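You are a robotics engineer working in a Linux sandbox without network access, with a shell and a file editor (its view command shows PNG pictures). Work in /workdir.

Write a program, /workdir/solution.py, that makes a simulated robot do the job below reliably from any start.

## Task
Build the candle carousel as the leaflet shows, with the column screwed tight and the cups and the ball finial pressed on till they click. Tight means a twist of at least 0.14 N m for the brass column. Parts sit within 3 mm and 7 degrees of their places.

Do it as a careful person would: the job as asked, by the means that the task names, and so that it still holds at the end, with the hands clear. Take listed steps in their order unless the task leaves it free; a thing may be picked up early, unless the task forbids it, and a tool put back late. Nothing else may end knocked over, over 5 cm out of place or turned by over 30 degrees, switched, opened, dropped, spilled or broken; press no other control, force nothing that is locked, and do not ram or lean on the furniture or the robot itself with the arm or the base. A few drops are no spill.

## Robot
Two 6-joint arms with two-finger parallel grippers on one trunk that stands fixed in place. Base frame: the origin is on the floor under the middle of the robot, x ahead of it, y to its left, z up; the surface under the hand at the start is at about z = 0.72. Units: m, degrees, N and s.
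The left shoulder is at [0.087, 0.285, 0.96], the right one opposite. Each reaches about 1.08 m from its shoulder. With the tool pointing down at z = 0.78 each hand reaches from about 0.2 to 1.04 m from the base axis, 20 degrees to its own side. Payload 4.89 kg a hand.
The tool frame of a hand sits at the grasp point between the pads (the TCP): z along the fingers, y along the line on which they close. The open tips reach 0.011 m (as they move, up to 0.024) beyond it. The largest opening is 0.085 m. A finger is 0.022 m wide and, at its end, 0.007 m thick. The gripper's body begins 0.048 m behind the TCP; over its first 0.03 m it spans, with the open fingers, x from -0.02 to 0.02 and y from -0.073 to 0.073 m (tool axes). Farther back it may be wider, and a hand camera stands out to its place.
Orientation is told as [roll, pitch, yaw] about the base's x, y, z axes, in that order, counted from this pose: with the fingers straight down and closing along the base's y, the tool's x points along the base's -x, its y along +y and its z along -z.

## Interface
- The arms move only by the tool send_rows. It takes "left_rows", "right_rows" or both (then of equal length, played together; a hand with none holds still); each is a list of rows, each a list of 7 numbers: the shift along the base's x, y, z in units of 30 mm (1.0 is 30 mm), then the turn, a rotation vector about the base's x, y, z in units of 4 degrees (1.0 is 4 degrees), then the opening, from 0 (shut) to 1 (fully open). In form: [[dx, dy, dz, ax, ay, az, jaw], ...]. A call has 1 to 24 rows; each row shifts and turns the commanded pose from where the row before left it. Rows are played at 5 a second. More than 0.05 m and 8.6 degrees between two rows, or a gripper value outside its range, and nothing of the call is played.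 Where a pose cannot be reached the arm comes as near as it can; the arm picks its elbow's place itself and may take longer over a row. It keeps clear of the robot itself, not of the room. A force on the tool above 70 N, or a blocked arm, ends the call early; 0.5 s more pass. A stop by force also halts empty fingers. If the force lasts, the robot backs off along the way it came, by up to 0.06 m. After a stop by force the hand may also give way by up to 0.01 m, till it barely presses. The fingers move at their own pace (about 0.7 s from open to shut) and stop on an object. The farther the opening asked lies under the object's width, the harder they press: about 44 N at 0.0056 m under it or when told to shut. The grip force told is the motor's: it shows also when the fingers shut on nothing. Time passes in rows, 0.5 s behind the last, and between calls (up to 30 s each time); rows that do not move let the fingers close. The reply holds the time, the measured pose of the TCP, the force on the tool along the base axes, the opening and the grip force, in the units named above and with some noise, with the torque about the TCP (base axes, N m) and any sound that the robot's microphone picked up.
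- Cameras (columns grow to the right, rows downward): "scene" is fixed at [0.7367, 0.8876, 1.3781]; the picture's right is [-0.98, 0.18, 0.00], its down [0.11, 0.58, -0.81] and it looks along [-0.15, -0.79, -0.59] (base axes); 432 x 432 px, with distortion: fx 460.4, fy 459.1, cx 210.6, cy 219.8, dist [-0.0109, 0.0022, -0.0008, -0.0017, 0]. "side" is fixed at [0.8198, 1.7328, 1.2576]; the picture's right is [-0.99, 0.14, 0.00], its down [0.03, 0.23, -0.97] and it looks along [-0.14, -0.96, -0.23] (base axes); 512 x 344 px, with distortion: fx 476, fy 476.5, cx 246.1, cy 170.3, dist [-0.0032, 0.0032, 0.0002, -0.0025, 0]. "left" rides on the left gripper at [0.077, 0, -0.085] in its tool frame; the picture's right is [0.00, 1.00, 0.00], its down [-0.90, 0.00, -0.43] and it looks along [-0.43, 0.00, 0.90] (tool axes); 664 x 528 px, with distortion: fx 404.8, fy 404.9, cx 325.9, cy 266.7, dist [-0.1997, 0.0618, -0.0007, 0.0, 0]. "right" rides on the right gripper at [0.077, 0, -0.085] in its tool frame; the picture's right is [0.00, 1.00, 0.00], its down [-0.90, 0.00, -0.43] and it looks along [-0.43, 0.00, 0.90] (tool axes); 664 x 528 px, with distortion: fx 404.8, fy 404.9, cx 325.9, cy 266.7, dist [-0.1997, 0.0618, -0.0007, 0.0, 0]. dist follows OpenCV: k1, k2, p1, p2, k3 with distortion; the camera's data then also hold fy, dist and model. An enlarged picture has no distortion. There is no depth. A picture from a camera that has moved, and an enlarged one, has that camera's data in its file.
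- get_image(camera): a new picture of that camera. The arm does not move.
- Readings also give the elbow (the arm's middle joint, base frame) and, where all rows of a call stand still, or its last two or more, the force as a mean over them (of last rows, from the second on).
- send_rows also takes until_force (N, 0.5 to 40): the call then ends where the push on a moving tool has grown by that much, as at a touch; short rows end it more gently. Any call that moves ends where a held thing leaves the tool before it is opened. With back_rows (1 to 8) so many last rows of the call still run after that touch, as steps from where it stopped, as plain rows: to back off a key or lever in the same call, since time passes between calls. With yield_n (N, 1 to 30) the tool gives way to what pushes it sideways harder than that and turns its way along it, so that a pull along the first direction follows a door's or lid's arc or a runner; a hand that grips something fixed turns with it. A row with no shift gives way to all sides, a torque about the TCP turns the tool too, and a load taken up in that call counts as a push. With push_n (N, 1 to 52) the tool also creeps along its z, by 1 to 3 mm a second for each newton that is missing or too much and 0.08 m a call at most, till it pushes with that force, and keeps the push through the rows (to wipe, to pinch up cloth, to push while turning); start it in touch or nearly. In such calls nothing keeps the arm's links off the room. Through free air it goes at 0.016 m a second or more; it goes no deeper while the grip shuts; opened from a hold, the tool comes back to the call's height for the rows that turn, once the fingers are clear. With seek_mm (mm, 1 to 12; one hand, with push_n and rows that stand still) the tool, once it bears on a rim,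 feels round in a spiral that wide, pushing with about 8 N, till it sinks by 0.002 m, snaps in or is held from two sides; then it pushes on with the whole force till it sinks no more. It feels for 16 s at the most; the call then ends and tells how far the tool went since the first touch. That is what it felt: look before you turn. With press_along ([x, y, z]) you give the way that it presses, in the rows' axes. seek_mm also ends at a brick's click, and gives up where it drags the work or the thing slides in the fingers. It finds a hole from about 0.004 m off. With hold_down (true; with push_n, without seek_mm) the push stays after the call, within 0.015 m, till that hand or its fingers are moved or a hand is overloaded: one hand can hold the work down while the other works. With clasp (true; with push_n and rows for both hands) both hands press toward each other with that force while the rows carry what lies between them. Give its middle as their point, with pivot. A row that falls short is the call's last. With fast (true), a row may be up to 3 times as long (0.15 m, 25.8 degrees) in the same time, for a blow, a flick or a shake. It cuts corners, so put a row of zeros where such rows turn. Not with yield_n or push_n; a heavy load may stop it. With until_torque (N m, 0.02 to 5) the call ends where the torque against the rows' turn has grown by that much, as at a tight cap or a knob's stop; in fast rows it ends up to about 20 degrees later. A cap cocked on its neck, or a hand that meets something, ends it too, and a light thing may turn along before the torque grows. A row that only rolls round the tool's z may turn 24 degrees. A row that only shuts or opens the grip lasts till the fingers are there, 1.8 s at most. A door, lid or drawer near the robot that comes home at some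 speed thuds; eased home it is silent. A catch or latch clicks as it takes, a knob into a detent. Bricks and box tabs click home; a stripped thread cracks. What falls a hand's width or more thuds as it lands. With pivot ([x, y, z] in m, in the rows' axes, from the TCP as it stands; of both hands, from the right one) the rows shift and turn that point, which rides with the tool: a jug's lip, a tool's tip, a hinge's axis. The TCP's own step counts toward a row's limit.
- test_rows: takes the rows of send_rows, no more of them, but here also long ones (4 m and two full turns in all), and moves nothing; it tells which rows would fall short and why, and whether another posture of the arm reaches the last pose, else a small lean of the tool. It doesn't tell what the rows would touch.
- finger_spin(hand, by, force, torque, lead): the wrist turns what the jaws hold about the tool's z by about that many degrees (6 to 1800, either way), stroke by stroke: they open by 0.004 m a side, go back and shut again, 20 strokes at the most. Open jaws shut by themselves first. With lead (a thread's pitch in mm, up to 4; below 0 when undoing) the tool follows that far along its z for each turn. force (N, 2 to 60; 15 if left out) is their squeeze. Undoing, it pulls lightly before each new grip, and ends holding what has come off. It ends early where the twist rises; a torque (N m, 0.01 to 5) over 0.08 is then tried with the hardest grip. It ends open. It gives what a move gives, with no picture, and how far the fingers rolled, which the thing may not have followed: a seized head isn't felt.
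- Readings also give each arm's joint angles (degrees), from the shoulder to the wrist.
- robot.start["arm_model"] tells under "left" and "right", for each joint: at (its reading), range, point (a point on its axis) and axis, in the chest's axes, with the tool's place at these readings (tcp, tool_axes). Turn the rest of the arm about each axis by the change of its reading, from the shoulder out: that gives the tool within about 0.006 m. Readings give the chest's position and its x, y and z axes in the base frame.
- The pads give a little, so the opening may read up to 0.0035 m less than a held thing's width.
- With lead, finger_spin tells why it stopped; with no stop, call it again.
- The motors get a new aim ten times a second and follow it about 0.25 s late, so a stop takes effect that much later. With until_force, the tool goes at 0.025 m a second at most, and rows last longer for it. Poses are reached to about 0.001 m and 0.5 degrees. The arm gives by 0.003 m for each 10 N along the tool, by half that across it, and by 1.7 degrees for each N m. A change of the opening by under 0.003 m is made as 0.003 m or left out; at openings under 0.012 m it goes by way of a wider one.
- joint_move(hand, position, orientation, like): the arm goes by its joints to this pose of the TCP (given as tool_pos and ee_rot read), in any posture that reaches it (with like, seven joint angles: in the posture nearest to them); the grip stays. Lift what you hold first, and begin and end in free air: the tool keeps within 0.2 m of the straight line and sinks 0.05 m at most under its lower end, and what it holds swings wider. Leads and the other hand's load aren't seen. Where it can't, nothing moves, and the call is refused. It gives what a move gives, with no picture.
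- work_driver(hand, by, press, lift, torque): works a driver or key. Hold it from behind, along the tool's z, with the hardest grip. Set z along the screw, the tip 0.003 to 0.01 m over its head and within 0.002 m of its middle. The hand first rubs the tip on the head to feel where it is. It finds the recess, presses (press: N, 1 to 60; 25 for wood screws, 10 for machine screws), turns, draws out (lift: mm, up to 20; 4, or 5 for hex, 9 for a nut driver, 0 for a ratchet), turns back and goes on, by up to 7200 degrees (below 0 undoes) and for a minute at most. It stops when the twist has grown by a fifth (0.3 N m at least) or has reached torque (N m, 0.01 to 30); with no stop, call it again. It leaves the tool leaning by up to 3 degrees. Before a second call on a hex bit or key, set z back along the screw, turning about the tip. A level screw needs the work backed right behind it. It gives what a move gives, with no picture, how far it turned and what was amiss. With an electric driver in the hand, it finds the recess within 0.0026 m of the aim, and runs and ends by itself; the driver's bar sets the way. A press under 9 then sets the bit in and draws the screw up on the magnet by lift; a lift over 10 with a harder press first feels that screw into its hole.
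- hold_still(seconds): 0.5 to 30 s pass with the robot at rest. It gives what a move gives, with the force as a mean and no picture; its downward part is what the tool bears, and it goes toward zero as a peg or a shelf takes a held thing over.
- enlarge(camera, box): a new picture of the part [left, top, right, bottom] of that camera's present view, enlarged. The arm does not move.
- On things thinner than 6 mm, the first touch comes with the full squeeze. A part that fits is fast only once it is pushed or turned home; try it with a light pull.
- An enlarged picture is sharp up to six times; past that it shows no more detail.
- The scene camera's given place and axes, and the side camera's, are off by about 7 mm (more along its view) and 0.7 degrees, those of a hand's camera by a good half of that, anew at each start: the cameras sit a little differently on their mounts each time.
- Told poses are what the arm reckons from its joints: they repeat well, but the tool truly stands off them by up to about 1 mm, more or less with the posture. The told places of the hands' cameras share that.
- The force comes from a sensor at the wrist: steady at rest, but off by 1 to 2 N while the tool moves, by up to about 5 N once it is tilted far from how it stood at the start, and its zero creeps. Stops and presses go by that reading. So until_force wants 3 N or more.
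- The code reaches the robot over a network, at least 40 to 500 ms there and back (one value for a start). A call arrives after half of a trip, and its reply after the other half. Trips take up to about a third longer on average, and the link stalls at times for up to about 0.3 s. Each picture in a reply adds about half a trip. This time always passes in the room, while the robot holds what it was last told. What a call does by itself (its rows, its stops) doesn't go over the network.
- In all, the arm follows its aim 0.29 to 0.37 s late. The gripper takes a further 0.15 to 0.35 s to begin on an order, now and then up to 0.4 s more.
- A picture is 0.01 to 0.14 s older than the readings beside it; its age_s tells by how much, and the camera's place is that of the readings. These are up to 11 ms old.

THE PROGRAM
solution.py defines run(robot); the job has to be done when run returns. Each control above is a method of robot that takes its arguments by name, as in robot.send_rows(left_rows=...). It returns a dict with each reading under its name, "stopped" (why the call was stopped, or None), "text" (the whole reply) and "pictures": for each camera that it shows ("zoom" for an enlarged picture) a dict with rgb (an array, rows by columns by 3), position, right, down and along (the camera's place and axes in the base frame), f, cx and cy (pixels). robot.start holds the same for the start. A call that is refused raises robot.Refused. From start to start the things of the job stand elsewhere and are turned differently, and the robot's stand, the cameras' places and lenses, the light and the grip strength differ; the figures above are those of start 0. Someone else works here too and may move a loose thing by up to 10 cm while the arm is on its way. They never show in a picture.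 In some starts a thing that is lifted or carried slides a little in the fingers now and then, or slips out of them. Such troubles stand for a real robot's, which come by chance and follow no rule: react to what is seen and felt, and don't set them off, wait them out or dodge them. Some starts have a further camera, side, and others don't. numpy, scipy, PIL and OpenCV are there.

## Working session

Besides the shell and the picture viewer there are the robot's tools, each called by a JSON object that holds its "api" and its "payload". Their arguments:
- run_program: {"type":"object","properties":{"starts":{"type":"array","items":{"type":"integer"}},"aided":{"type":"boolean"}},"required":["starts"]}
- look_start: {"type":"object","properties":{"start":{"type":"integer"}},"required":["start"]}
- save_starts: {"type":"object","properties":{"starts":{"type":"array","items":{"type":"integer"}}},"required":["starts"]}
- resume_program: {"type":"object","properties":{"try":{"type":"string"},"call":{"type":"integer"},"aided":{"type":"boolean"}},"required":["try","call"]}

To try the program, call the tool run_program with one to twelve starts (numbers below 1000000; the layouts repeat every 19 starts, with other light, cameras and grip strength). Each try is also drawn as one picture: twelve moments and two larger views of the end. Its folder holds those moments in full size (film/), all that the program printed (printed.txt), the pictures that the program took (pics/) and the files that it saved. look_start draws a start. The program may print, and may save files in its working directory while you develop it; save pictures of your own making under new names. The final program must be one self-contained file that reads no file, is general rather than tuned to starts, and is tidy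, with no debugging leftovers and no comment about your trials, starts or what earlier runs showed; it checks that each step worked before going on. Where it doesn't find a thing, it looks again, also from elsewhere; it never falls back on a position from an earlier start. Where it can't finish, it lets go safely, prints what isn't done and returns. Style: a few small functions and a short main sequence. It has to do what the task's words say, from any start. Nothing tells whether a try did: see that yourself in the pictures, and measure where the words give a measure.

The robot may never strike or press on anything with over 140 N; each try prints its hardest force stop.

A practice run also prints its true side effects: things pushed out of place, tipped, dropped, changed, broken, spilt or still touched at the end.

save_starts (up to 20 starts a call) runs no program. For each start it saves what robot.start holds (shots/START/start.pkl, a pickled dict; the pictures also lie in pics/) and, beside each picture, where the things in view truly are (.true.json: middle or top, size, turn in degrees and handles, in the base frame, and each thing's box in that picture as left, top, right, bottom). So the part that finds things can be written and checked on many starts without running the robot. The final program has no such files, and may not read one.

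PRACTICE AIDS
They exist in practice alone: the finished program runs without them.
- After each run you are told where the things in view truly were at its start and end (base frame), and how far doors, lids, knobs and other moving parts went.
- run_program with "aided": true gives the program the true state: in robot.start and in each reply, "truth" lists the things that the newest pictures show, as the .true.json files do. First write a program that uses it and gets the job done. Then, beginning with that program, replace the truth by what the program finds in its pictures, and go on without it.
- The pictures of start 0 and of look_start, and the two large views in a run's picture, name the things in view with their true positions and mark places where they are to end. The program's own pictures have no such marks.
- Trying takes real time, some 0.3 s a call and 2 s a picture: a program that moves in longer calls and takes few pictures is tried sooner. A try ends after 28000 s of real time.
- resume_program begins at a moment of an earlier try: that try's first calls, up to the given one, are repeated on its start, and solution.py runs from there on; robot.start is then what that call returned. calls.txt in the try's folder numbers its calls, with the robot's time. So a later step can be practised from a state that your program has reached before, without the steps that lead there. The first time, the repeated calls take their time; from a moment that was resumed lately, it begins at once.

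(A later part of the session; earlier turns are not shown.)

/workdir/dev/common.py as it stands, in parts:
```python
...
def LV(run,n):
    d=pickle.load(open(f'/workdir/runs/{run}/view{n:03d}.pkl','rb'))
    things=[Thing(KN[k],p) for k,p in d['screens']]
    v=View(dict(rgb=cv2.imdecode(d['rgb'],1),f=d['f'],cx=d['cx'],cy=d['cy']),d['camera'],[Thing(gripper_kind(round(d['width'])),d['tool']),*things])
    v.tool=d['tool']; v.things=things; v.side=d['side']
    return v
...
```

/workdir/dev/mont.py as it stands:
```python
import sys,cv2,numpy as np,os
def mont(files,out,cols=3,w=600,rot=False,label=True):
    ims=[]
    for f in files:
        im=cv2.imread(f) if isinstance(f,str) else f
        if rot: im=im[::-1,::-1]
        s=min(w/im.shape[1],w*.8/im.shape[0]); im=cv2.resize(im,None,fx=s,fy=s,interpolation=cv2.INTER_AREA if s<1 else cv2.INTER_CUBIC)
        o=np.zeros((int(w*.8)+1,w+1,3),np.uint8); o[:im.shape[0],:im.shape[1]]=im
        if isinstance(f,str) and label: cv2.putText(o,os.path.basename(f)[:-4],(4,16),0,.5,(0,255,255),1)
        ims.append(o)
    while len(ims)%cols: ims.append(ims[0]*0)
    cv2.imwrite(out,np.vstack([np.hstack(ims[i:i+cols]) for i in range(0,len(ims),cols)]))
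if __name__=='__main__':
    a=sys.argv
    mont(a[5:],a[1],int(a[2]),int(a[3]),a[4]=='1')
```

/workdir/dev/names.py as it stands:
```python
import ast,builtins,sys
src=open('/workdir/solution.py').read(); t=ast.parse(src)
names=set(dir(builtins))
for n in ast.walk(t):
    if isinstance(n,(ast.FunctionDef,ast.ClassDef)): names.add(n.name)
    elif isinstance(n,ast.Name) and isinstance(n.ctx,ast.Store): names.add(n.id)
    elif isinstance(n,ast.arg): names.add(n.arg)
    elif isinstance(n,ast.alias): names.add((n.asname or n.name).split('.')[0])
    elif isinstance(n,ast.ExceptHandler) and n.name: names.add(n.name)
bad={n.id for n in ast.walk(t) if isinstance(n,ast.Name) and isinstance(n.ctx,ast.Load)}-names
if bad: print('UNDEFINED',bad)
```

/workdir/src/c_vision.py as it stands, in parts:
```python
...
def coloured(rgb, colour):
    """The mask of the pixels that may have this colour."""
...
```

{"api": "run_program", "payload": {"starts": [76,1051,26]}}

```text
start 76: the program ran to its end; ended at 8 s after 5 calls; force stops 0; side effects: none; picture: runs/038_start76/film.png
truly, at the start (base frame, m): carousel base middle [0.65, 0.071, 0.737], turned -134.0 degrees; chime candle middle [0.927, 0.238, 0.771], turned -130.0 degrees; chime candle middle [0.891, 0.196, 0.771], turned -130.0 degrees; chime candle middle [0.855, 0.153, 0.771], turned -130.0 degrees; chime candle middle [0.818, 0.11, 0.771], turned -130.0 degrees; fan hub middle [0.689, 0.253, 0.737], turned -55.0 degrees; fan vane middle [0.481, -0.019, 0.752], turned -45.0 degrees; fan vane middle [0.438, -0.063, 0.752], turned -45.0 degrees; fan vane middle [0.394, -0.107, 0.752], turned -45.0 degrees; fan vane middle [0.578, -0.078, 0.731], turned 11.0 degrees; fan vane middle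 [0.387, -0.206, 0.727], turned 98.0 degrees; fan vane middle [0.473, -0.186, 0.752], turned -45.0 degrees; brass column middle [0.81, 0.33, 0.812], turned -130.0 degrees; candle cup middle [0.918, 0.336, 0.735], turned 137.0 degrees; candle cup middle [0.839, 0.24, 0.743], turned -130.0 degrees; candle cup middle [0.802, 0.198, 0.743], turned -130.0 degrees
truly, at the end (base frame, m): carousel base middle [0.65, 0.071, 0.737], turned -134.0 degrees; chime candle middle [0.927, 0.238, 0.771], turned -130.0 degrees; chime candle middle [0.891, 0.196, 0.771], turned -130.0 degrees; chime candle middle [0.855, 0.153, 0.771], turned -130.0 degrees; chime candle middle [0.818, 0.11, 0.771], turned -130.0 degrees; fan hub middle [0.689, 0.253, 0.737], turned -55.0 degrees; fan vane middle [0.481, -0.019, 0.752], turned -45.0 degrees; fan vane middle [0.438, -0.063, 0.752], turned -45.0 degrees; fan vane middle [0.394, -0.107, 0.752], turned -45.0 degrees; fan vane middle [0.578, -0.078, 0.731], turned 11.0 degrees; fan vane middle [0.387, -0.206, 0.727], turned 98.0 degrees; fan vane middle [0.473, -0.186, 0.752], turned -45.0 degrees; brass column middle [0.81, 0.33, 0.812], turned -130.0 degrees; candle cup middle [0.918, 0.336, 0.735], turned 137.0 degrees; candle cup middle [0.839, 0.24, 0.743], turned -130.0 degrees; candle cup middle [0.802, 0.198, 0.743], turned -130.0 degrees
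t=7.4 #5 vane tray 0.54 [ 0.48 -0.1 ] -50
t=7.4 #5 parts tray 0.71 [0.8  0.23] -40
t=7.4 #5 parts tray 0.71 [0.8  0.23] -40
t=7.4 #5 vane tray 0.54 [ 0.48 -0.1 ] -50

start 1051: the program ran to its end; ended at 9 s after 5 calls; force stops 0; side effects: none; picture: runs/038_start1051/film.png
truly, at the start (base frame, m): carousel base middle [0.622, -0.084, 0.737], turned -129.0 degrees; chime candle middle [0.946, 0.099, 0.771], turned -135.0 degrees; chime candle middle [0.907, 0.059, 0.771], turned -135.0 degrees; chime candle middle [0.867, 0.02, 0.771], turned -135.0 degrees; chime candle middle [0.827, -0.02, 0.771], turned -135.0 degrees; fan hub middle [0.687, 0.046, 0.733], turned 39.0 degrees; fan vane middle [0.481, -0.16, 0.752], turned -45.0 degrees; fan vane middle [0.438, -0.204, 0.752], turned -45.0 degrees; fan vane middle [0.394, -0.248, 0.752], turned -45.0 degrees; fan vane middle [0.561, -0.24, 0.752], turned -45.0 degrees; fan vane middle [0.517, -0.284, 0.752], turned -45.0 degrees; fan vane middle [0.473, -0.327, 0.752], turned -45.0 degrees; brass column middle [0.837, 0.2, 0.812], turned -135.0 degrees; candle cup middle [0.897, 0.148, 0.743], turned -135.0 degrees; candle cup middle [0.858, 0.108, 0.743], turned -135.0 degrees; candle cup middle [0.792, 0.133, 0.743], turned -17.0 degrees
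truly, at the end (base frame, m): carousel base middle [0.622, -0.084, 0.737], turned -129.0 degrees; chime candle middle [0.946, 0.099, 0.771], turned -135.0 degrees; chime candle middle [0.907, 0.059, 0.771], turned -135.0 degrees; chime candle middle [0.867, 0.02, 0.771], turned -135.0 degrees; chime candle middle [0.827, -0.02, 0.771], turned -135.0 degrees; fan hub middle [0.687, 0.046, 0.733], turned 39.0 degrees; fan vane middle [0.481, -0.16, 0.752], turned -45.0 degrees; fan vane middle [0.438, -0.204, 0.752], turned -45.0 degrees; fan vane middle [0.394, -0.248, 0.752], turned -45.0 degrees; fan vane middle [0.561, -0.24, 0.752], turned -45.0 degrees; fan vane middle [0.517, -0.284, 0.752], turned -45.0 degrees; fan vane middle [0.473, -0.327, 0.752], turned -45.0 degrees; brass column middle [0.837, 0.2, 0.812], turned -135.0 degrees; candle cup middle [0.897, 0.148, 0.743], turned -135.0 degrees; candle cup middle [0.858, 0.108, 0.743], turned -135.0 degrees; candle cup middle [0.792, 0.133, 0.743], turned -17.0 degrees
t=8.1 #5 vane tray 0.49 [0.8 0.1] 40
t=8.1 #5 parts tray 0.34 [ 0.49 -0.24] 130
t=8.1 #5 parts tray 0.69 [0.82 0.1 ] -50
t=8.1 #5 vane tray 0.4 [ 0.5  -0.26] 140

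start 26: the program ran to its end; ended at 9 s after 5 calls; force stops 0; side effects: none; picture: runs/038_start26/film.png
truly, at the start (base frame, m): carousel base middle [0.54, -0.034, 0.737], turned -137.0 degrees; chime candle middle [0.84, 0.135, 0.771], turned -135.0 degrees; chime candle middle [0.8, 0.095, 0.771], turned -135.0 degrees; chime candle middle [0.761, 0.055, 0.771], turned -135.0 degrees; chime candle middle [0.721, 0.016, 0.771], turned -135.0 degrees; fan hub middle [0.759, 0.337, 0.729], turned 102.0 degrees; fan vane middle [0.272, -0.323, 0.727], turned -31.0 degrees; fan vane middle [0.332, -0.169, 0.752], turned -45.0 degrees; fan vane middle [0.288, -0.213, 0.752], turned -45.0 degrees; fan vane middle [0.455, -0.204, 0.752], turned -45.0 degrees; fan vane middle [0.411, -0.248, 0.752], turned -45.0 degrees; fan vane middle [0.367, -0.292, 0.752], turned -45.0 degrees; brass column middle [0.73, 0.236, 0.812], turned -135.0 degrees; candle cup middle [0.828, 0.188, 0.743], turned 152.0 degrees; candle cup middle [0.752, 0.144, 0.743], turned -135.0 degrees; candle cup middle [0.699, 0.093, 0.743], turned 26.0 degrees
truly, at the end (base frame, m): carousel base middle [0.54, -0.034, 0.737], turned -137.0 degrees; chime candle middle [0.84, 0.135, 0.771], turned -135.0 degrees; chime candle middle [0.8, 0.095, 0.771], turned -135.0 degrees; chime candle middle [0.761, 0.055, 0.771], turned -135.0 degrees; chime candle middle [0.721, 0.016, 0.771], turned -135.0 degrees; fan hub middle [0.759, 0.337, 0.729], turned 102.0 degrees; fan vane middle [0.272, -0.323, 0.727], turned -31.0 degrees; fan vane middle [0.332, -0.169, 0.752], turned -45.0 degrees; fan vane middle [0.288, -0.213, 0.752], turned -45.0 degrees; fan vane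 middle [0.455, -0.204, 0.752], turned -45.0 degrees; fan vane middle [0.411, -0.248, 0.752], turned -45.0 degrees; fan vane middle [0.367, -0.292, 0.752], turned -45.0 degrees; brass column middle [0.73, 0.236, 0.812], turned -135.0 degrees; candle cup middle [0.828, 0.188, 0.743], turned 152.0 degrees; candle cup middle [0.752, 0.144, 0.743], turned -135.0 degrees; candle cup middle [0.699, 0.093, 0.743], turned 26.0 degrees
t=7.8 #5 vane tray 0.52 [0.72 0.15] -140
t=7.8 #5 parts tray 0.4 [ 0.37 -0.22] -140
t=7.8 #5 parts tray 0.72 [0.7  0.15] 130
t=7.8 #5 vane tray 0.47 [ 0.38 -0.21] -50
```

```bash
cd /workdir && cat > /tmp/q.py <<'E'
exec(open('/workdir/dev/common.py').read())
row=[]
for r in sys.argv[1:]:
    col=[]
    for n in (1,2):
        v=LV(r,n); m=coloured(v.rgb,'green'); im=v.rgb[...,::-1].copy(); im[m]=im[m]//2+np.array((127,0,127),'u1')
        col.append(cv2.resize(im,(418,332),interpolation=cv2.INTER_AREA))
    row.append(np.vstack(col))
cv2.imwrite('/workdir/v/a.png',np.hstack(row))
E
python /tmp/q.py $(cd runs; ls -d 035*)
```

```text
ls: cannot access '035*': No such file or directory
Traceback (most recent call last):
  File "/tmp/q.py", line 9, in <module>
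    cv2.imwrite('/workdir/v/a.png',np.hstack(row))
                                   ~~~~~~~~~^^^^^
ValueError: need at least one array to concatenate
```

View /workdir/v/a.png

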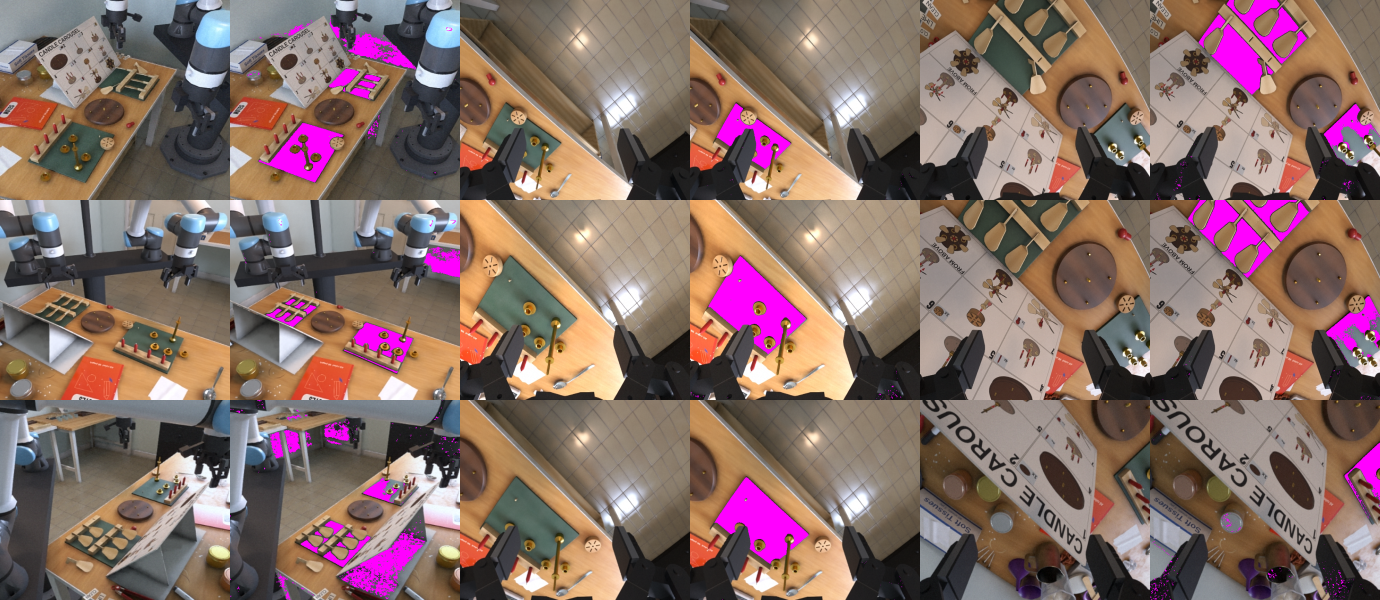

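```bash
cd /workdir && cat build.sh && wc -l src/* && ./build.sh dev none && tail -30 solution.py
```

```text
#!/bin/bash
# build.sh            -> final program
# build.sh dev [stop-kind] [state file]  -> with development hooks
cd /workdir; cat src/*.py > solution.py
if [ "$1" = dev ]; then
  python - "$2" "$3" >> solution.py <<'P'
import sys, os
print("\n_CHAOS = %s" % os.environ.get("CHAOS", 0))
print("\n_STOP = %r\n_RESUME = %r" % (sys.argv[1], open(sys.argv[2],'rb').read() if sys.argv[2] else None))
P
  cat dev/debug.py >> solution.py
fi
python -c "import ast;ast.parse(open('solution.py').read())" && wc -l solution.py
python dev/names.py
  155 src/a_geometry.py
  147 src/b_parts.py
  329 src/c_vision.py
  329 src/d_arm.py
  323 src/e_bench.py
  481 src/f_steps.py
 1764 total
1894 solution.py
    if _CHAOS and self.held and not options and len(rows) > 2 and _S.get('drop', 0) > 0:
        k = _S['drop']; _S['drop'] -= len(rows)
        if k <= len(rows):
            rows = [[*r, (i >= k - 1) * min(self.width + 8, 85) / 85] for i, r in enumerate(rows[:k + 3])]
            self.link.call('send_rows', **{self.side + '_rows': rows + [[0] * 6 + [rows[-1][6]]]}); self.held.place = self.pose @ self.grip
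            self.link.call('send_rows', **{self.side + '_rows': [[0] * 7]}); _S['drop'] = 0
            return 'CHAOS dropped the %s at %s' % (self.held.kind.name, (self.held.spot * 1e3).round())
    return _command(self, rows, **options)
Hand.command = _chaos
_close = close_on
def close_on(bench, way):
    _close(bench, way); _S['drop'] = int(_rng.integers(2, 26)) if _rng.random() < _CHAOS else 0
_survey = Bench.survey
def _surveyed(self): _survey(self); _stock(self)
Bench.survey = _surveyed
_next = next_step
def next_step(bench):
    step = _next(bench); name = 'end' if not step else step.args[1].name if step.func is place_part else 'fast ' + step.args[1].kind.name
    if not bench.active.held: _pk.dump(_state(bench), open(f"state{_S['n']:04d}.pkl", 'wb'))
    _log(f"== {name} call {_S['n']} t={bench.link.readings['time']} cpu={_time.process_time():.0f}")
    if name == _STOP: raise SystemExit
    return step
_run = run
def run(robot):
    if _RESUME:
        pic = dict(rgb=np.zeros((528, 664, 3), 'u1'), f=1., cx=0., cy=0., position=np.zeros(3), right=X, down=Y, along=Z)
        robot.start['pictures'] = {h: pic for h in HANDS}
    try: _run(robot)
    except SystemExit: pass
    except Exception: print(_tb.format_exc()[-300:]); _log(_tb.format_exc())
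```

```bash
cd /workdir && cat src/f_steps*
```

```text
# ---------------------------------------------------------------- choosing grips

HOVER, LIFT = 24, 35
AWKWARD = 130

# A way to take a thing. The hold is the tool's pose in the thing's frame, once the pads have squared it up;
# the tool comes down at the approach.
Plan = namedtuple("Plan", "cost hand thing hold approach width", defaults=(None,) * 5)


def agape(width):
    """How far the fingers are opened round a part of this width."""
    return np.clip(width + 8, 14, 85)


@cache
def holds(kind, spare):
    """Ways to grip a part: a cost, the tool's pose in the part's frame, and the width."""
    found = []
    for rank, (handle, width, reach) in enumerate(HANDLES[kind] + SPARE_HANDLES[kind] * spare):
        for tilt, aside in grid(range(-180, 180, 10), (0, -6, 6, -9, 9)):
            sine, cosine = np.sin(np.radians(tilt)), np.cos(np.radians(tilt))
            depths = [depth for depth in range(3, 21) if depth * cosine + 11 * abs(sine) - aside * sine <= reach]
            for depth in {3, 5, 8, *depths[-1:]}.intersection(depths[:3] if abs(aside) > 6 else depths):
                tool = handle @ turn(Y, tilt) @ DOWN @ shift(aside, 0, depth - fingertip(width))
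                if room_around(shift(z=2000) @ tool, gripper_boxes(round(width + 3)), kind.cloud + (0, 0, 2)) > 0.5:
                    found.append((20 * rank + 20 * (depth < 4) + 60 / depth + aside ** 2 / 8, tool, width))
    return sorted(found, key=lambda hold: hold[0] + 20 * hold[1][2, 2])


def spins(kind, place):
    """The turns about a part's axis that leave its grips as they are; one of them has the pads level."""
    if kind is VANE:
        return np.eye(4)[None]
    level = heading(place[2, :2]) if angle(place[:3, 2], Z) > 3 else 0
    return np.array([turn(Z, level + degrees) for degrees in range(0, 360, 15)])


def leans(thing):
    """Turns about a lying vane's stem, with their cost, by which the closing pads may right it."""
    if thing.kind is not VANE or abs(thing.place[2, 1]) < 0.2:
        return [(0, np.eye(4))]
    way = -np.sign(thing.place[2, 1])
    return [(1.5 * degrees, shift(z=6) @ turn(X, way * degrees) @ shift(z=-6)) for degrees in (0, 10, 20, 30)]


def easiest(hand, tools, lift, width, points, near, limit=np.inf):
    """The cost and the index of the pose at which a hand can best open, shut, back off and lift."""
    ways = np.array([tools, tools @ shift(z=-30), tools @ shift(z=-60), shift(z=lift) @ tools])
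    joints = hand.arm.solve(ways)
    costs = (hand.arm.strain(joints).max(0) + angle(tools[:, :3, 2], -Z) ** 2 / 60
             + 0.04 * np.nan_to_num(np.abs(joints[0] - near).max(-1)))
    best = limit, None
    for k in np.argsort(costs):
        if costs[k] >= best[0]:
            break
        room = room_around(tools[k], gripper_boxes(round(width)), points[:0])
        for step in joints[:, k]:
            if room > 1:
                room = min(room, hand.room(step, points, agape(width)))
        cost = costs[k] + 4 * max(7 - room, 0) + 0.3 * max(20 - room, 0)
        if room > 1 and cost < best[0]:
            best = cost, k
    return best


def plan(bench, things, goals, lift, limit=np.inf, spare=False):
    """The cheapest way to take one of the things to one of the goals."""
    best = Plan(limit)
    for thing, hand in itertools.product(things if goals else [], (bench.active, bench.other(bench.active))):
        points, turns = bench.obstacles(hand, thing), spins(thing.kind, thing.place)
        ends = np.vstack([goal @ spins(thing.kind, goal) for goal in goals])
        for (lean_cost, lean), (hold_cost, hold, width) in itertools.product(leans(thing), holds(thing.kind, spare)):
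            cost, approaches = lean_cost + hold_cost + 8 * (hand is not bench.active), lean @ turns @ hold
            least = angle(ends[:, :3, :3] @ hold[:3, 2], -Z).min() ** 2 / 60
            if cost + least >= min(best.cost, 200) or (lean_cost and width > 2):
                continue
            pick_cost, k = easiest(hand, thing.place @ approaches, LIFT, width, points, hand.joints,
                                   best.cost - cost - least)
            if k is not None:
                near = hand.arm.solve(thing.place @ approaches[k])
                put_cost, j = easiest(hand, ends @ hold, lift, width, points, near, best.cost - cost - pick_cost)
                if j is not None:
                    best = Plan(cost + pick_cost + put_cost, hand, thing, turns[k] @ hold, approaches[k], width)
    return best


def free_places(bench, part, attitude):
    """Poses in which a part may be put down in this attitude, on even ground and clear of all else; the best first."""
    yaws = range(0, 360, 45) if attitude[2, 2] < 1 else [0]
    rests = np.array([turn(Z, yaw) @ part.kind.resting(pose(axes=attitude[:3, :3])) for yaw in yaws])
    places = np.vstack([bench.frame @ shift(x, y) @ rests for x, y in grid(range(-60, 61, 20), range(-360, 361, 20))])
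    outline = part.kind.cloud[::len(part.kind.cloud) // 30]
    outline = outline + 10 * MM * unit(outline - part.kind.shape.middle)
    points = outline @ places[:, :3, :3].transpose(0, 2, 1) + places[:, None, :3, 3]
    heights = bench.ground(points.reshape(-1, 3)).reshape(len(places), -1)
    others = np.vstack([other.cloud for other in bench.things if other is not part])
    room = cKDTree(others[others[:, 2] > TABLE + 10 * MM, :2]).query(points[..., :2])[0].min(1)
    places[:, 2, 3] += heights[:, 0] - TABLE
    found = []
    for k in np.argsort(0.05 * norm(places[:, :3, 3] - part.spot, axis=1) - room):
        if (np.ptp(heights[k]) == 0 and room[k] > 8 * MM and not bench.under_fan(places[k, :3, 3])
                and all(np.abs(places[k] - place).max() > 0.07 for place in found)):
            found.append(places[k])
    return found[:5 + 2 * len(yaws)]


def stopovers(bench, part, rest, goals, lift):
    """Poses in which a part could be put to rest so that it is easy to take it to a goal from there."""
    before, handy = part.place, []
    for part.place in free_places(bench, part, rest):
        if len(handy) < 4 and plan(bench, [part], goals, lift, 0.9 * AWKWARD).hand:
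            handy.append(part.place)
    part.place = before
    return handy


# ---------------------------------------------------------------- handling parts

def close_on(bench, way):
    hand, thing, name = way.hand, way.thing, way.thing.kind.name
    view = bench.snap(thing.corners, 10)
    if not bench.confirm(thing, [view], (3, 3, thing.doubt, 2 * thing.doubt, 2 * thing.doubt, 3), (7, 7, 1, 3, 3, 12)):
        raise Trouble(f"the {name} is no longer where it was")
    tool = thing.place @ way.approach
    hand.move(tool @ shift(z=-35))
    hand.feel(tool)
    if norm(step_between(hand.pose, tool)[:3]) > 2.5 * MM:
        raise Trouble(f"the fingers met something beside the {name}")
    hand.set_jaws(0)
    if not hand.grips(way.width):
        raise Trouble(f"the fingers missed the {name}")


def pick_up(bench, way):
    hand = way.hand
    hand.opening = agape(way.width)
    bench.go(hand, way.thing.place @ way.approach @ shift(z=-60))
    try:
        close_on(bench, way)
    except Trouble:
        bench.forget(way.thing)
        raise
    hand.held, hand.grip, hand.span = way.thing, inv(way.hold), way.width
    hand.rise(LIFT)


def measure_grip(bench, hand):
    """Looks how the held part sits between the pads; it may have slid along them."""
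    part, doubt, here, views = hand.held, hand.held.doubt, hand.pose, []
    aside = 8 * (part.kind is VANE and hand.room(hand.joints, bench.obstacles(hand), hand.width) > 12)
    for offset in ((0, aside, -26), (0, -aside, -13), (0, 0, 0)):
        hand.move(here @ shift(*offset))
        views.append(bench.snap(part.corners[part.kind.shape.points[:, 0] < 37 * MM], 8))
    views[-1].retakes = views[:-1]
    sigmas = (0.5 + doubt, 0.4, doubt, 0.5, 0.5 + doubt / 2, 0.8), (3, 0.5, 5, 1, 4, 2)
    if not bench.confirm(part, views[-1:], *sigmas, axes=hand.pose[:3, :3]):
        raise Trouble(f"the {part.kind.name} is not in the fingers as it was taken")
    hand.grip = inv(hand.pose) @ part.place


def tool_for(hand, goal):
    """The tool's pose that has the held part at the goal; a round part keeps its turn about its axis."""
    if hand.held.kind is not VANE:
        axis = hand.held.place[:3, 2]
        upright = turn(unit(np.cross(axis, goal[:3, 2])), angle(axis, goal[:3, 2]))
        goal = pose(goal[:3, 3], (upright @ hand.held.place)[:3, :3])
    return goal @ inv(hand.grip)


def carry(bench, hand, goals, lift):
    """Takes the held part to a height above the handiest goal; returns the index of that goal."""
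    tools = np.reshape([goal @ spins(hand.held.kind, goal) for goal in goals], (-1, 4, 4)) @ inv(hand.grip)
    _, k = easiest(hand, tools, lift, hand.span, bench.obstacles(hand), hand.joints)
    if k is None:
        raise Trouble(f"the {hand.held.kind.name} can't be brought to its place in this grip")
    bench.go(hand, shift(z=lift) @ tools[k])
    return k * len(goals) // len(tools)


def let_go(hand):
    hand.relax()
    hand.held = None
    hand.set_jaws(agape(hand.width + 2))
    hand.move(hand.pose @ shift(z=-60))


def put_down(bench, hand, places):
    part, place = hand.held, places[carry(bench, hand, places, LIFT)]
    with suppress(Trouble):
        measure_grip(bench, hand)
    hand.feel(shift(z=-2) @ tool_for(hand, place), 4)
    let_go(hand)
    part.place, part.doubt = place, 1


def lay_aside(bench):
    """Puts a part that is still held down on free ground, in one of its rests or else as it is held."""
    part = bench.active.held
    if part:
        attitudes = (*(rest for rest in part.kind.rests if rest[2, 2] > -0.1), part.place)
        put_down(bench, bench.active, [place for way in attitudes for place in free_places(bench, part, way)])


def move_to(bench, part, places, limit=np.inf):
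    """Puts a part down at one of the places, if the cost of that is within the limit; tells if it did."""
    way = plan(bench, [part], places, LIFT, limit, spare=True)
    if way.hand:
        pick_up(bench, way)
        put_down(bench, way.hand, places)
    return bool(way.hand)


def move_over(bench, part, goals, lift, limit=np.inf):
    """Puts a part to rest where it is easier to take."""
    rests = sorted((rest for rest in part.kind.rests if rest[2, 2] > -0.1), key=lambda rest: -rest[2, 2])
    return any(move_to(bench, part, stopovers(bench, part, rest, goals, lift), limit) for rest in rests)


def turn_over(bench, part):
    """Puts a part down as far toward upright as the hand can turn it, and finds it again where it comes to rest."""
    roll = turn(X, -30 * (part.kind is VANE))
    for pitch in (pitch for pitch in (30, 55, 70, 90, 115) if pitch < angle(part.place[:3, 2], Z) - 25):
        ways = (pitch, -pitch) if part.kind is VANE else (pitch,)
        if move_to(bench, part, [place for way in ways for place in free_places(bench, part, turn(Y, way) @ roll)]):
            bench.forget(part)
            bench.find_loose(part.kind, [])
            return True
    return False


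def fetch(bench, kind, goals, lift):
    """Picks up the handiest part of a kind; those that the fan will cover go first.
    If it lies awkwardly, it is only put down in a better way for now."""
    parts = sorted(bench.loose(kind), key=lambda part: -part.place[2, 2])
    if not parts:
        raise Trouble(f"no loose {kind.name} is in sight")
    for choice in [part for part in parts if kind is VANE and bench.under_fan(part.spot)], parts:
        way = plan(bench, choice, goals, lift)
        if way.cost > AWKWARD and any(move_over(bench, part, goals, lift, way.cost) for part in choice):
            return
        if way.hand:
            pick_up(bench, way)
            return
    if not any(turn_over(bench, part) for part in parts):
        for part in parts:
            bench.forget(part)
        raise Trouble(f"there is no way to grip the {kind.name}")


def clear_finial(bench):
    """Stands the finial aside if it lies where the fan would be in the hand's way."""
    goals = [host.place @ seat @ SEATS[FINIAL][1][0] for host, seat in bench.open_seats(HUB)]
    for finial in bench.loose(FINIAL):
        if bench.under_fan(finial.spot):
            move_over(bench, finial, goals, SEATS[FINIAL][2] + HOVER)


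def lower(hand, tool, depth, enough):
    """Lowers the hand toward a pose that has the held part so deep in a seat, and presses a little for as long as
    it sinks and more than enough is left. Returns the mm that are left."""
    def height():
        return (hand.pose - tool)[2, 3] / MM

    for level, stride in ((depth + 7, 4), (depth + 2.5, 2), (-7, 2)):
        if hand.feel(shift(z=level) @ tool, stride=stride):
            break
    before = np.inf
    while enough < height() < before - 1.5:
        before = height()
        hand.press(10)
    hand.relax()
    return height()


def insert(bench, hand, host, seat):
    """Puts the held part into a seat. Where it meets the rim, it takes aim anew and tries a little aside.
    How high a vane sits in the fingers hardly shows in a picture, but such a touch tells."""
    part, snaps = hand.held, bench.link.snaps
    depth, proud = SEATS[part.kind][2:]
    enough = proud + min(3.5, (depth - proud) / 2)
    for across, along in ((0, 0), (0, 0), (0, 1), (0, -1), (1.2, 0), (-1.2, 0), (0, 2), (0, -2)):
        measure_grip(bench, hand)
        bench.track(host, bench.snap(host.corners, 8))
        aside = pose(moved(turn(Z, heading(hand.pose[:3, 1])), (across, along, 0)) * MM)
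        height = lower(hand, aside @ tool_for(hand, host.place @ seat), depth, enough)
        if -5.5 < height < enough or bench.link.snaps > snaps:
            return
        if part.kind is VANE and abs(height - depth) < 7:
            hand.grip, part.doubt = inv(hand.pose) @ shift(z=depth - height) @ part.place, 0.3
        hand.rise(depth + HOVER - height)
    raise Trouble(f"the {part.kind.name} does not go into its seat")


def place_part(bench, kind):
    """Brings one part of a kind to an open seat, and looks whether it stays there."""
    seats, (depth, proud) = bench.open_seats(kind), SEATS[kind][2:]
    goals = [host.place @ seat for host, seat in seats]
    if not bench.active.held:
        if kind is HUB:
            clear_finial(bench)
        fetch(bench, kind, goals, depth + HOVER)
    hand, part, snaps = bench.active, bench.active.held, bench.link.snaps
    if not part or part.kind is not kind:
        lay_aside(bench)
        return
    host, seat = seats[carry(bench, hand, goals, depth + HOVER)]
    insert(bench, hand, host, seat)
    let_go(hand)
    spin = turn(Z, heading((inv(host.place @ seat) @ part.place)[:3, 0]) * (kind is HUB))
    part.fast = bench.link.snaps > snaps
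    part.host, part.seat = host, seat @ spin @ shift(z=0 if part.fast else proud)
    if not bench.check_seat(part, [bench.snap(part.corners, 10)]):
        raise Trouble(f"the {kind.name} is not seen in its seat")


# ---------------------------------------------------------------- making parts fast

TIGHT = 0.21  # N m: the 0.14 that are asked for, with a margin for the wrist sensor's error


def come_over(bench, part, height, opening):
    """Brings the handier hand upright over a fitted part; returns the hand, and the tool's pose that has
    the fingertips at that height (mm) of the part."""
    stands = spins(part.kind, part.place) @ shift(z=height) @ DOWN @ shift(z=-fingertip(opening))
    options = [(easiest(hand, part.place @ stands, 60, opening, bench.obstacles(hand, part), hand.joints), hand)
               for hand in bench.hands]
    (_, k), hand = min(options, key=lambda option: option[0][0] + 10 * (option[1] is not bench.active))
    if k is None:
        raise Trouble(f"no hand can reach the {part.kind.name}")
    hand.opening = opening
    bench.go(hand, shift(z=part.kind.height - height + LIFT) @ part.place @ stands[k])
    bench.track(part, bench.snap(part.corners, 10))
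    return hand, part.place @ stands[k]


def press_home(bench, part):
    """Presses on a cup or the finial with the shut fingertips, ever harder, till it clicks. One that bears the whole
    push at the height of its seat, and does so again after all was looked over, had clicked home already."""
    hand, tool = come_over(bench, part, part.kind.height, 0)
    snaps = bench.link.snaps
    hand.move(shift(z=8) @ tool)
    hand.feel(shift(z=-6) @ tool)
    for force in (15, 24, 32, 39, 46, 52):
        if bench.link.snaps == snaps and abs((hand.pose - tool)[2, 3]) < 6 * MM:
            hand.press(force)
    height = (hand.pose - tool)[2, 3] / MM + SEATS[part.kind][3]
    part.presses += 1
    hand.relax()
    hand.rise(LIFT)
    if bench.link.snaps == snaps and (part.presses < 2 or abs(height) > 1.5):
        raise Trouble(f"the {part.kind.name} does not click home")


def wind_back(bench, hand, column, height):
    """Opens the fingers and centres the upright hand on the column at this height (mm), ready for a whole stroke."""
    hand.relax()
    hand.set_jaws(30)
    hand.roll(-150 - hand.arm.sign * hand.joints[5])
    bench.track(column, bench.snap([column.spot], 40))
    hand.feel(pose(moved(column.place, height * MM * Z)) @ turn(Z, heading(-hand.pose[:3, 0])) @ DOWN)


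def run_down(hand):
    """Turns the column by one stroke, slowly and pressing a little so that the base stays; tells if it came snug."""
    hand.set_jaws(0)
    return any(hand.roll(150, 6.5, push_n=13, until_torque=float(np.clip(0.11 - hand.twist, 0.06, 0.1)))
               or hand.twist > 0.08 for _ in range(2))


def tighten(hand):
    """Turns on with the palm on the spindle, which leaves the pads' whole hold for the twist; tells if it is tight."""
    hand.feel(shift(z=-20) @ hand.pose, 5)
    hand.set_jaws(0)
    for _ in range(20):
        hand.roll(2, push_n=20)
        if hand.twist > TIGHT:
            return True
    return False


def screw_tight(bench, column):
    hand, _ = come_over(bench, column, 110, 30)
    for _ in range(10):
        wind_back(bench, hand, column, 136)
        if run_down(hand):
            wind_back(bench, hand, column, 127)
            if tighten(hand):
                let_go(hand)
                hand.rise(20)
                return
    raise Trouble("the column does not come tight")


def make_fast(bench, part):
    (screw_tight if part.kind is COLUMN else press_home)(bench, part)
    part.fast, part.seat = True, part.seat @ shift(z=-SEATS[part.kind][3])


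# ---------------------------------------------------------------- the job

def back_off(bench):
    """Gets the working hand clear after a mishap, and notes a part that it has lost."""
    hand = bench.active
    if hand.held and not hand.grips(hand.span):
        bench.forget(hand.held)
        hand.held = None
    if hand.held:
        hand.relax()
        hand.rise(LIFT)
    else:
        let_go(hand)


def recover(bench, failures):
    """Gets ready to go on after so many mishaps in a row. A part that is still held gets a second chance."""
    with suppress(Trouble):
        back_off(bench)
    with suppress(Trouble):
        if bench.active.held:
            bench.find_base([bench.look(bench.base.spot, 0.42, 0.25, heading(bench.frame[:3, 0]))])
            if failures == 1:
                return
    lay_aside(bench)
    bench.survey()


def next_step(bench):
    """What the leaflet asks for next, as a function to call; None when all is built."""
    for kind in KIT:
        for part in bench.fitted(kind):
            if SEATS[kind][3] and not part.fast:
                return partial(make_fast, bench, part)
        if bench.open_seats(kind):
            return partial(place_part, bench, kind)
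    return None


def build(bench):
    """Works through the leaflet, and looks everything over after a mishap and at the end."""
    failures, inspected = int(any(bench.missing(kind) for kind in KIT)), False
    for _ in range(80):
        try:
            if failures:
                recover(bench, failures)
            step = next_step(bench)
            if not step and inspected:
                return
            (step or bench.inspect)()
            failures, inspected = 0, not step
        except Trouble as trouble:
            print(f"Trouble: {trouble}.")
            failures += 1
            if failures > 6:
                return


def finish(bench):
    """Lets go, takes the hands away, and tells what is not done."""
    for action in (lay_aside, lambda bench: bench.park(bench.active)):
        with suppress(Trouble):
            action(bench)
    left = {kind.name: count - sum(part.fast or not SEATS[kind][3] for part in bench.fitted(kind))
            for kind, count in KIT.items()}
    undone = ", ".join(f"{count} x {name}" for name, count in left.items() if count)
    print(f"Not done: {undone}." if undone else "The carousel is built.")


def run(robot):
    bench = Bench(robot)
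    for _ in range(3):
        try:
            bench.get_bearings()
        except Trouble as trouble:
            print(f"Trouble: {trouble}.")
        else:
            build(bench)
            break
    finish(bench)
```

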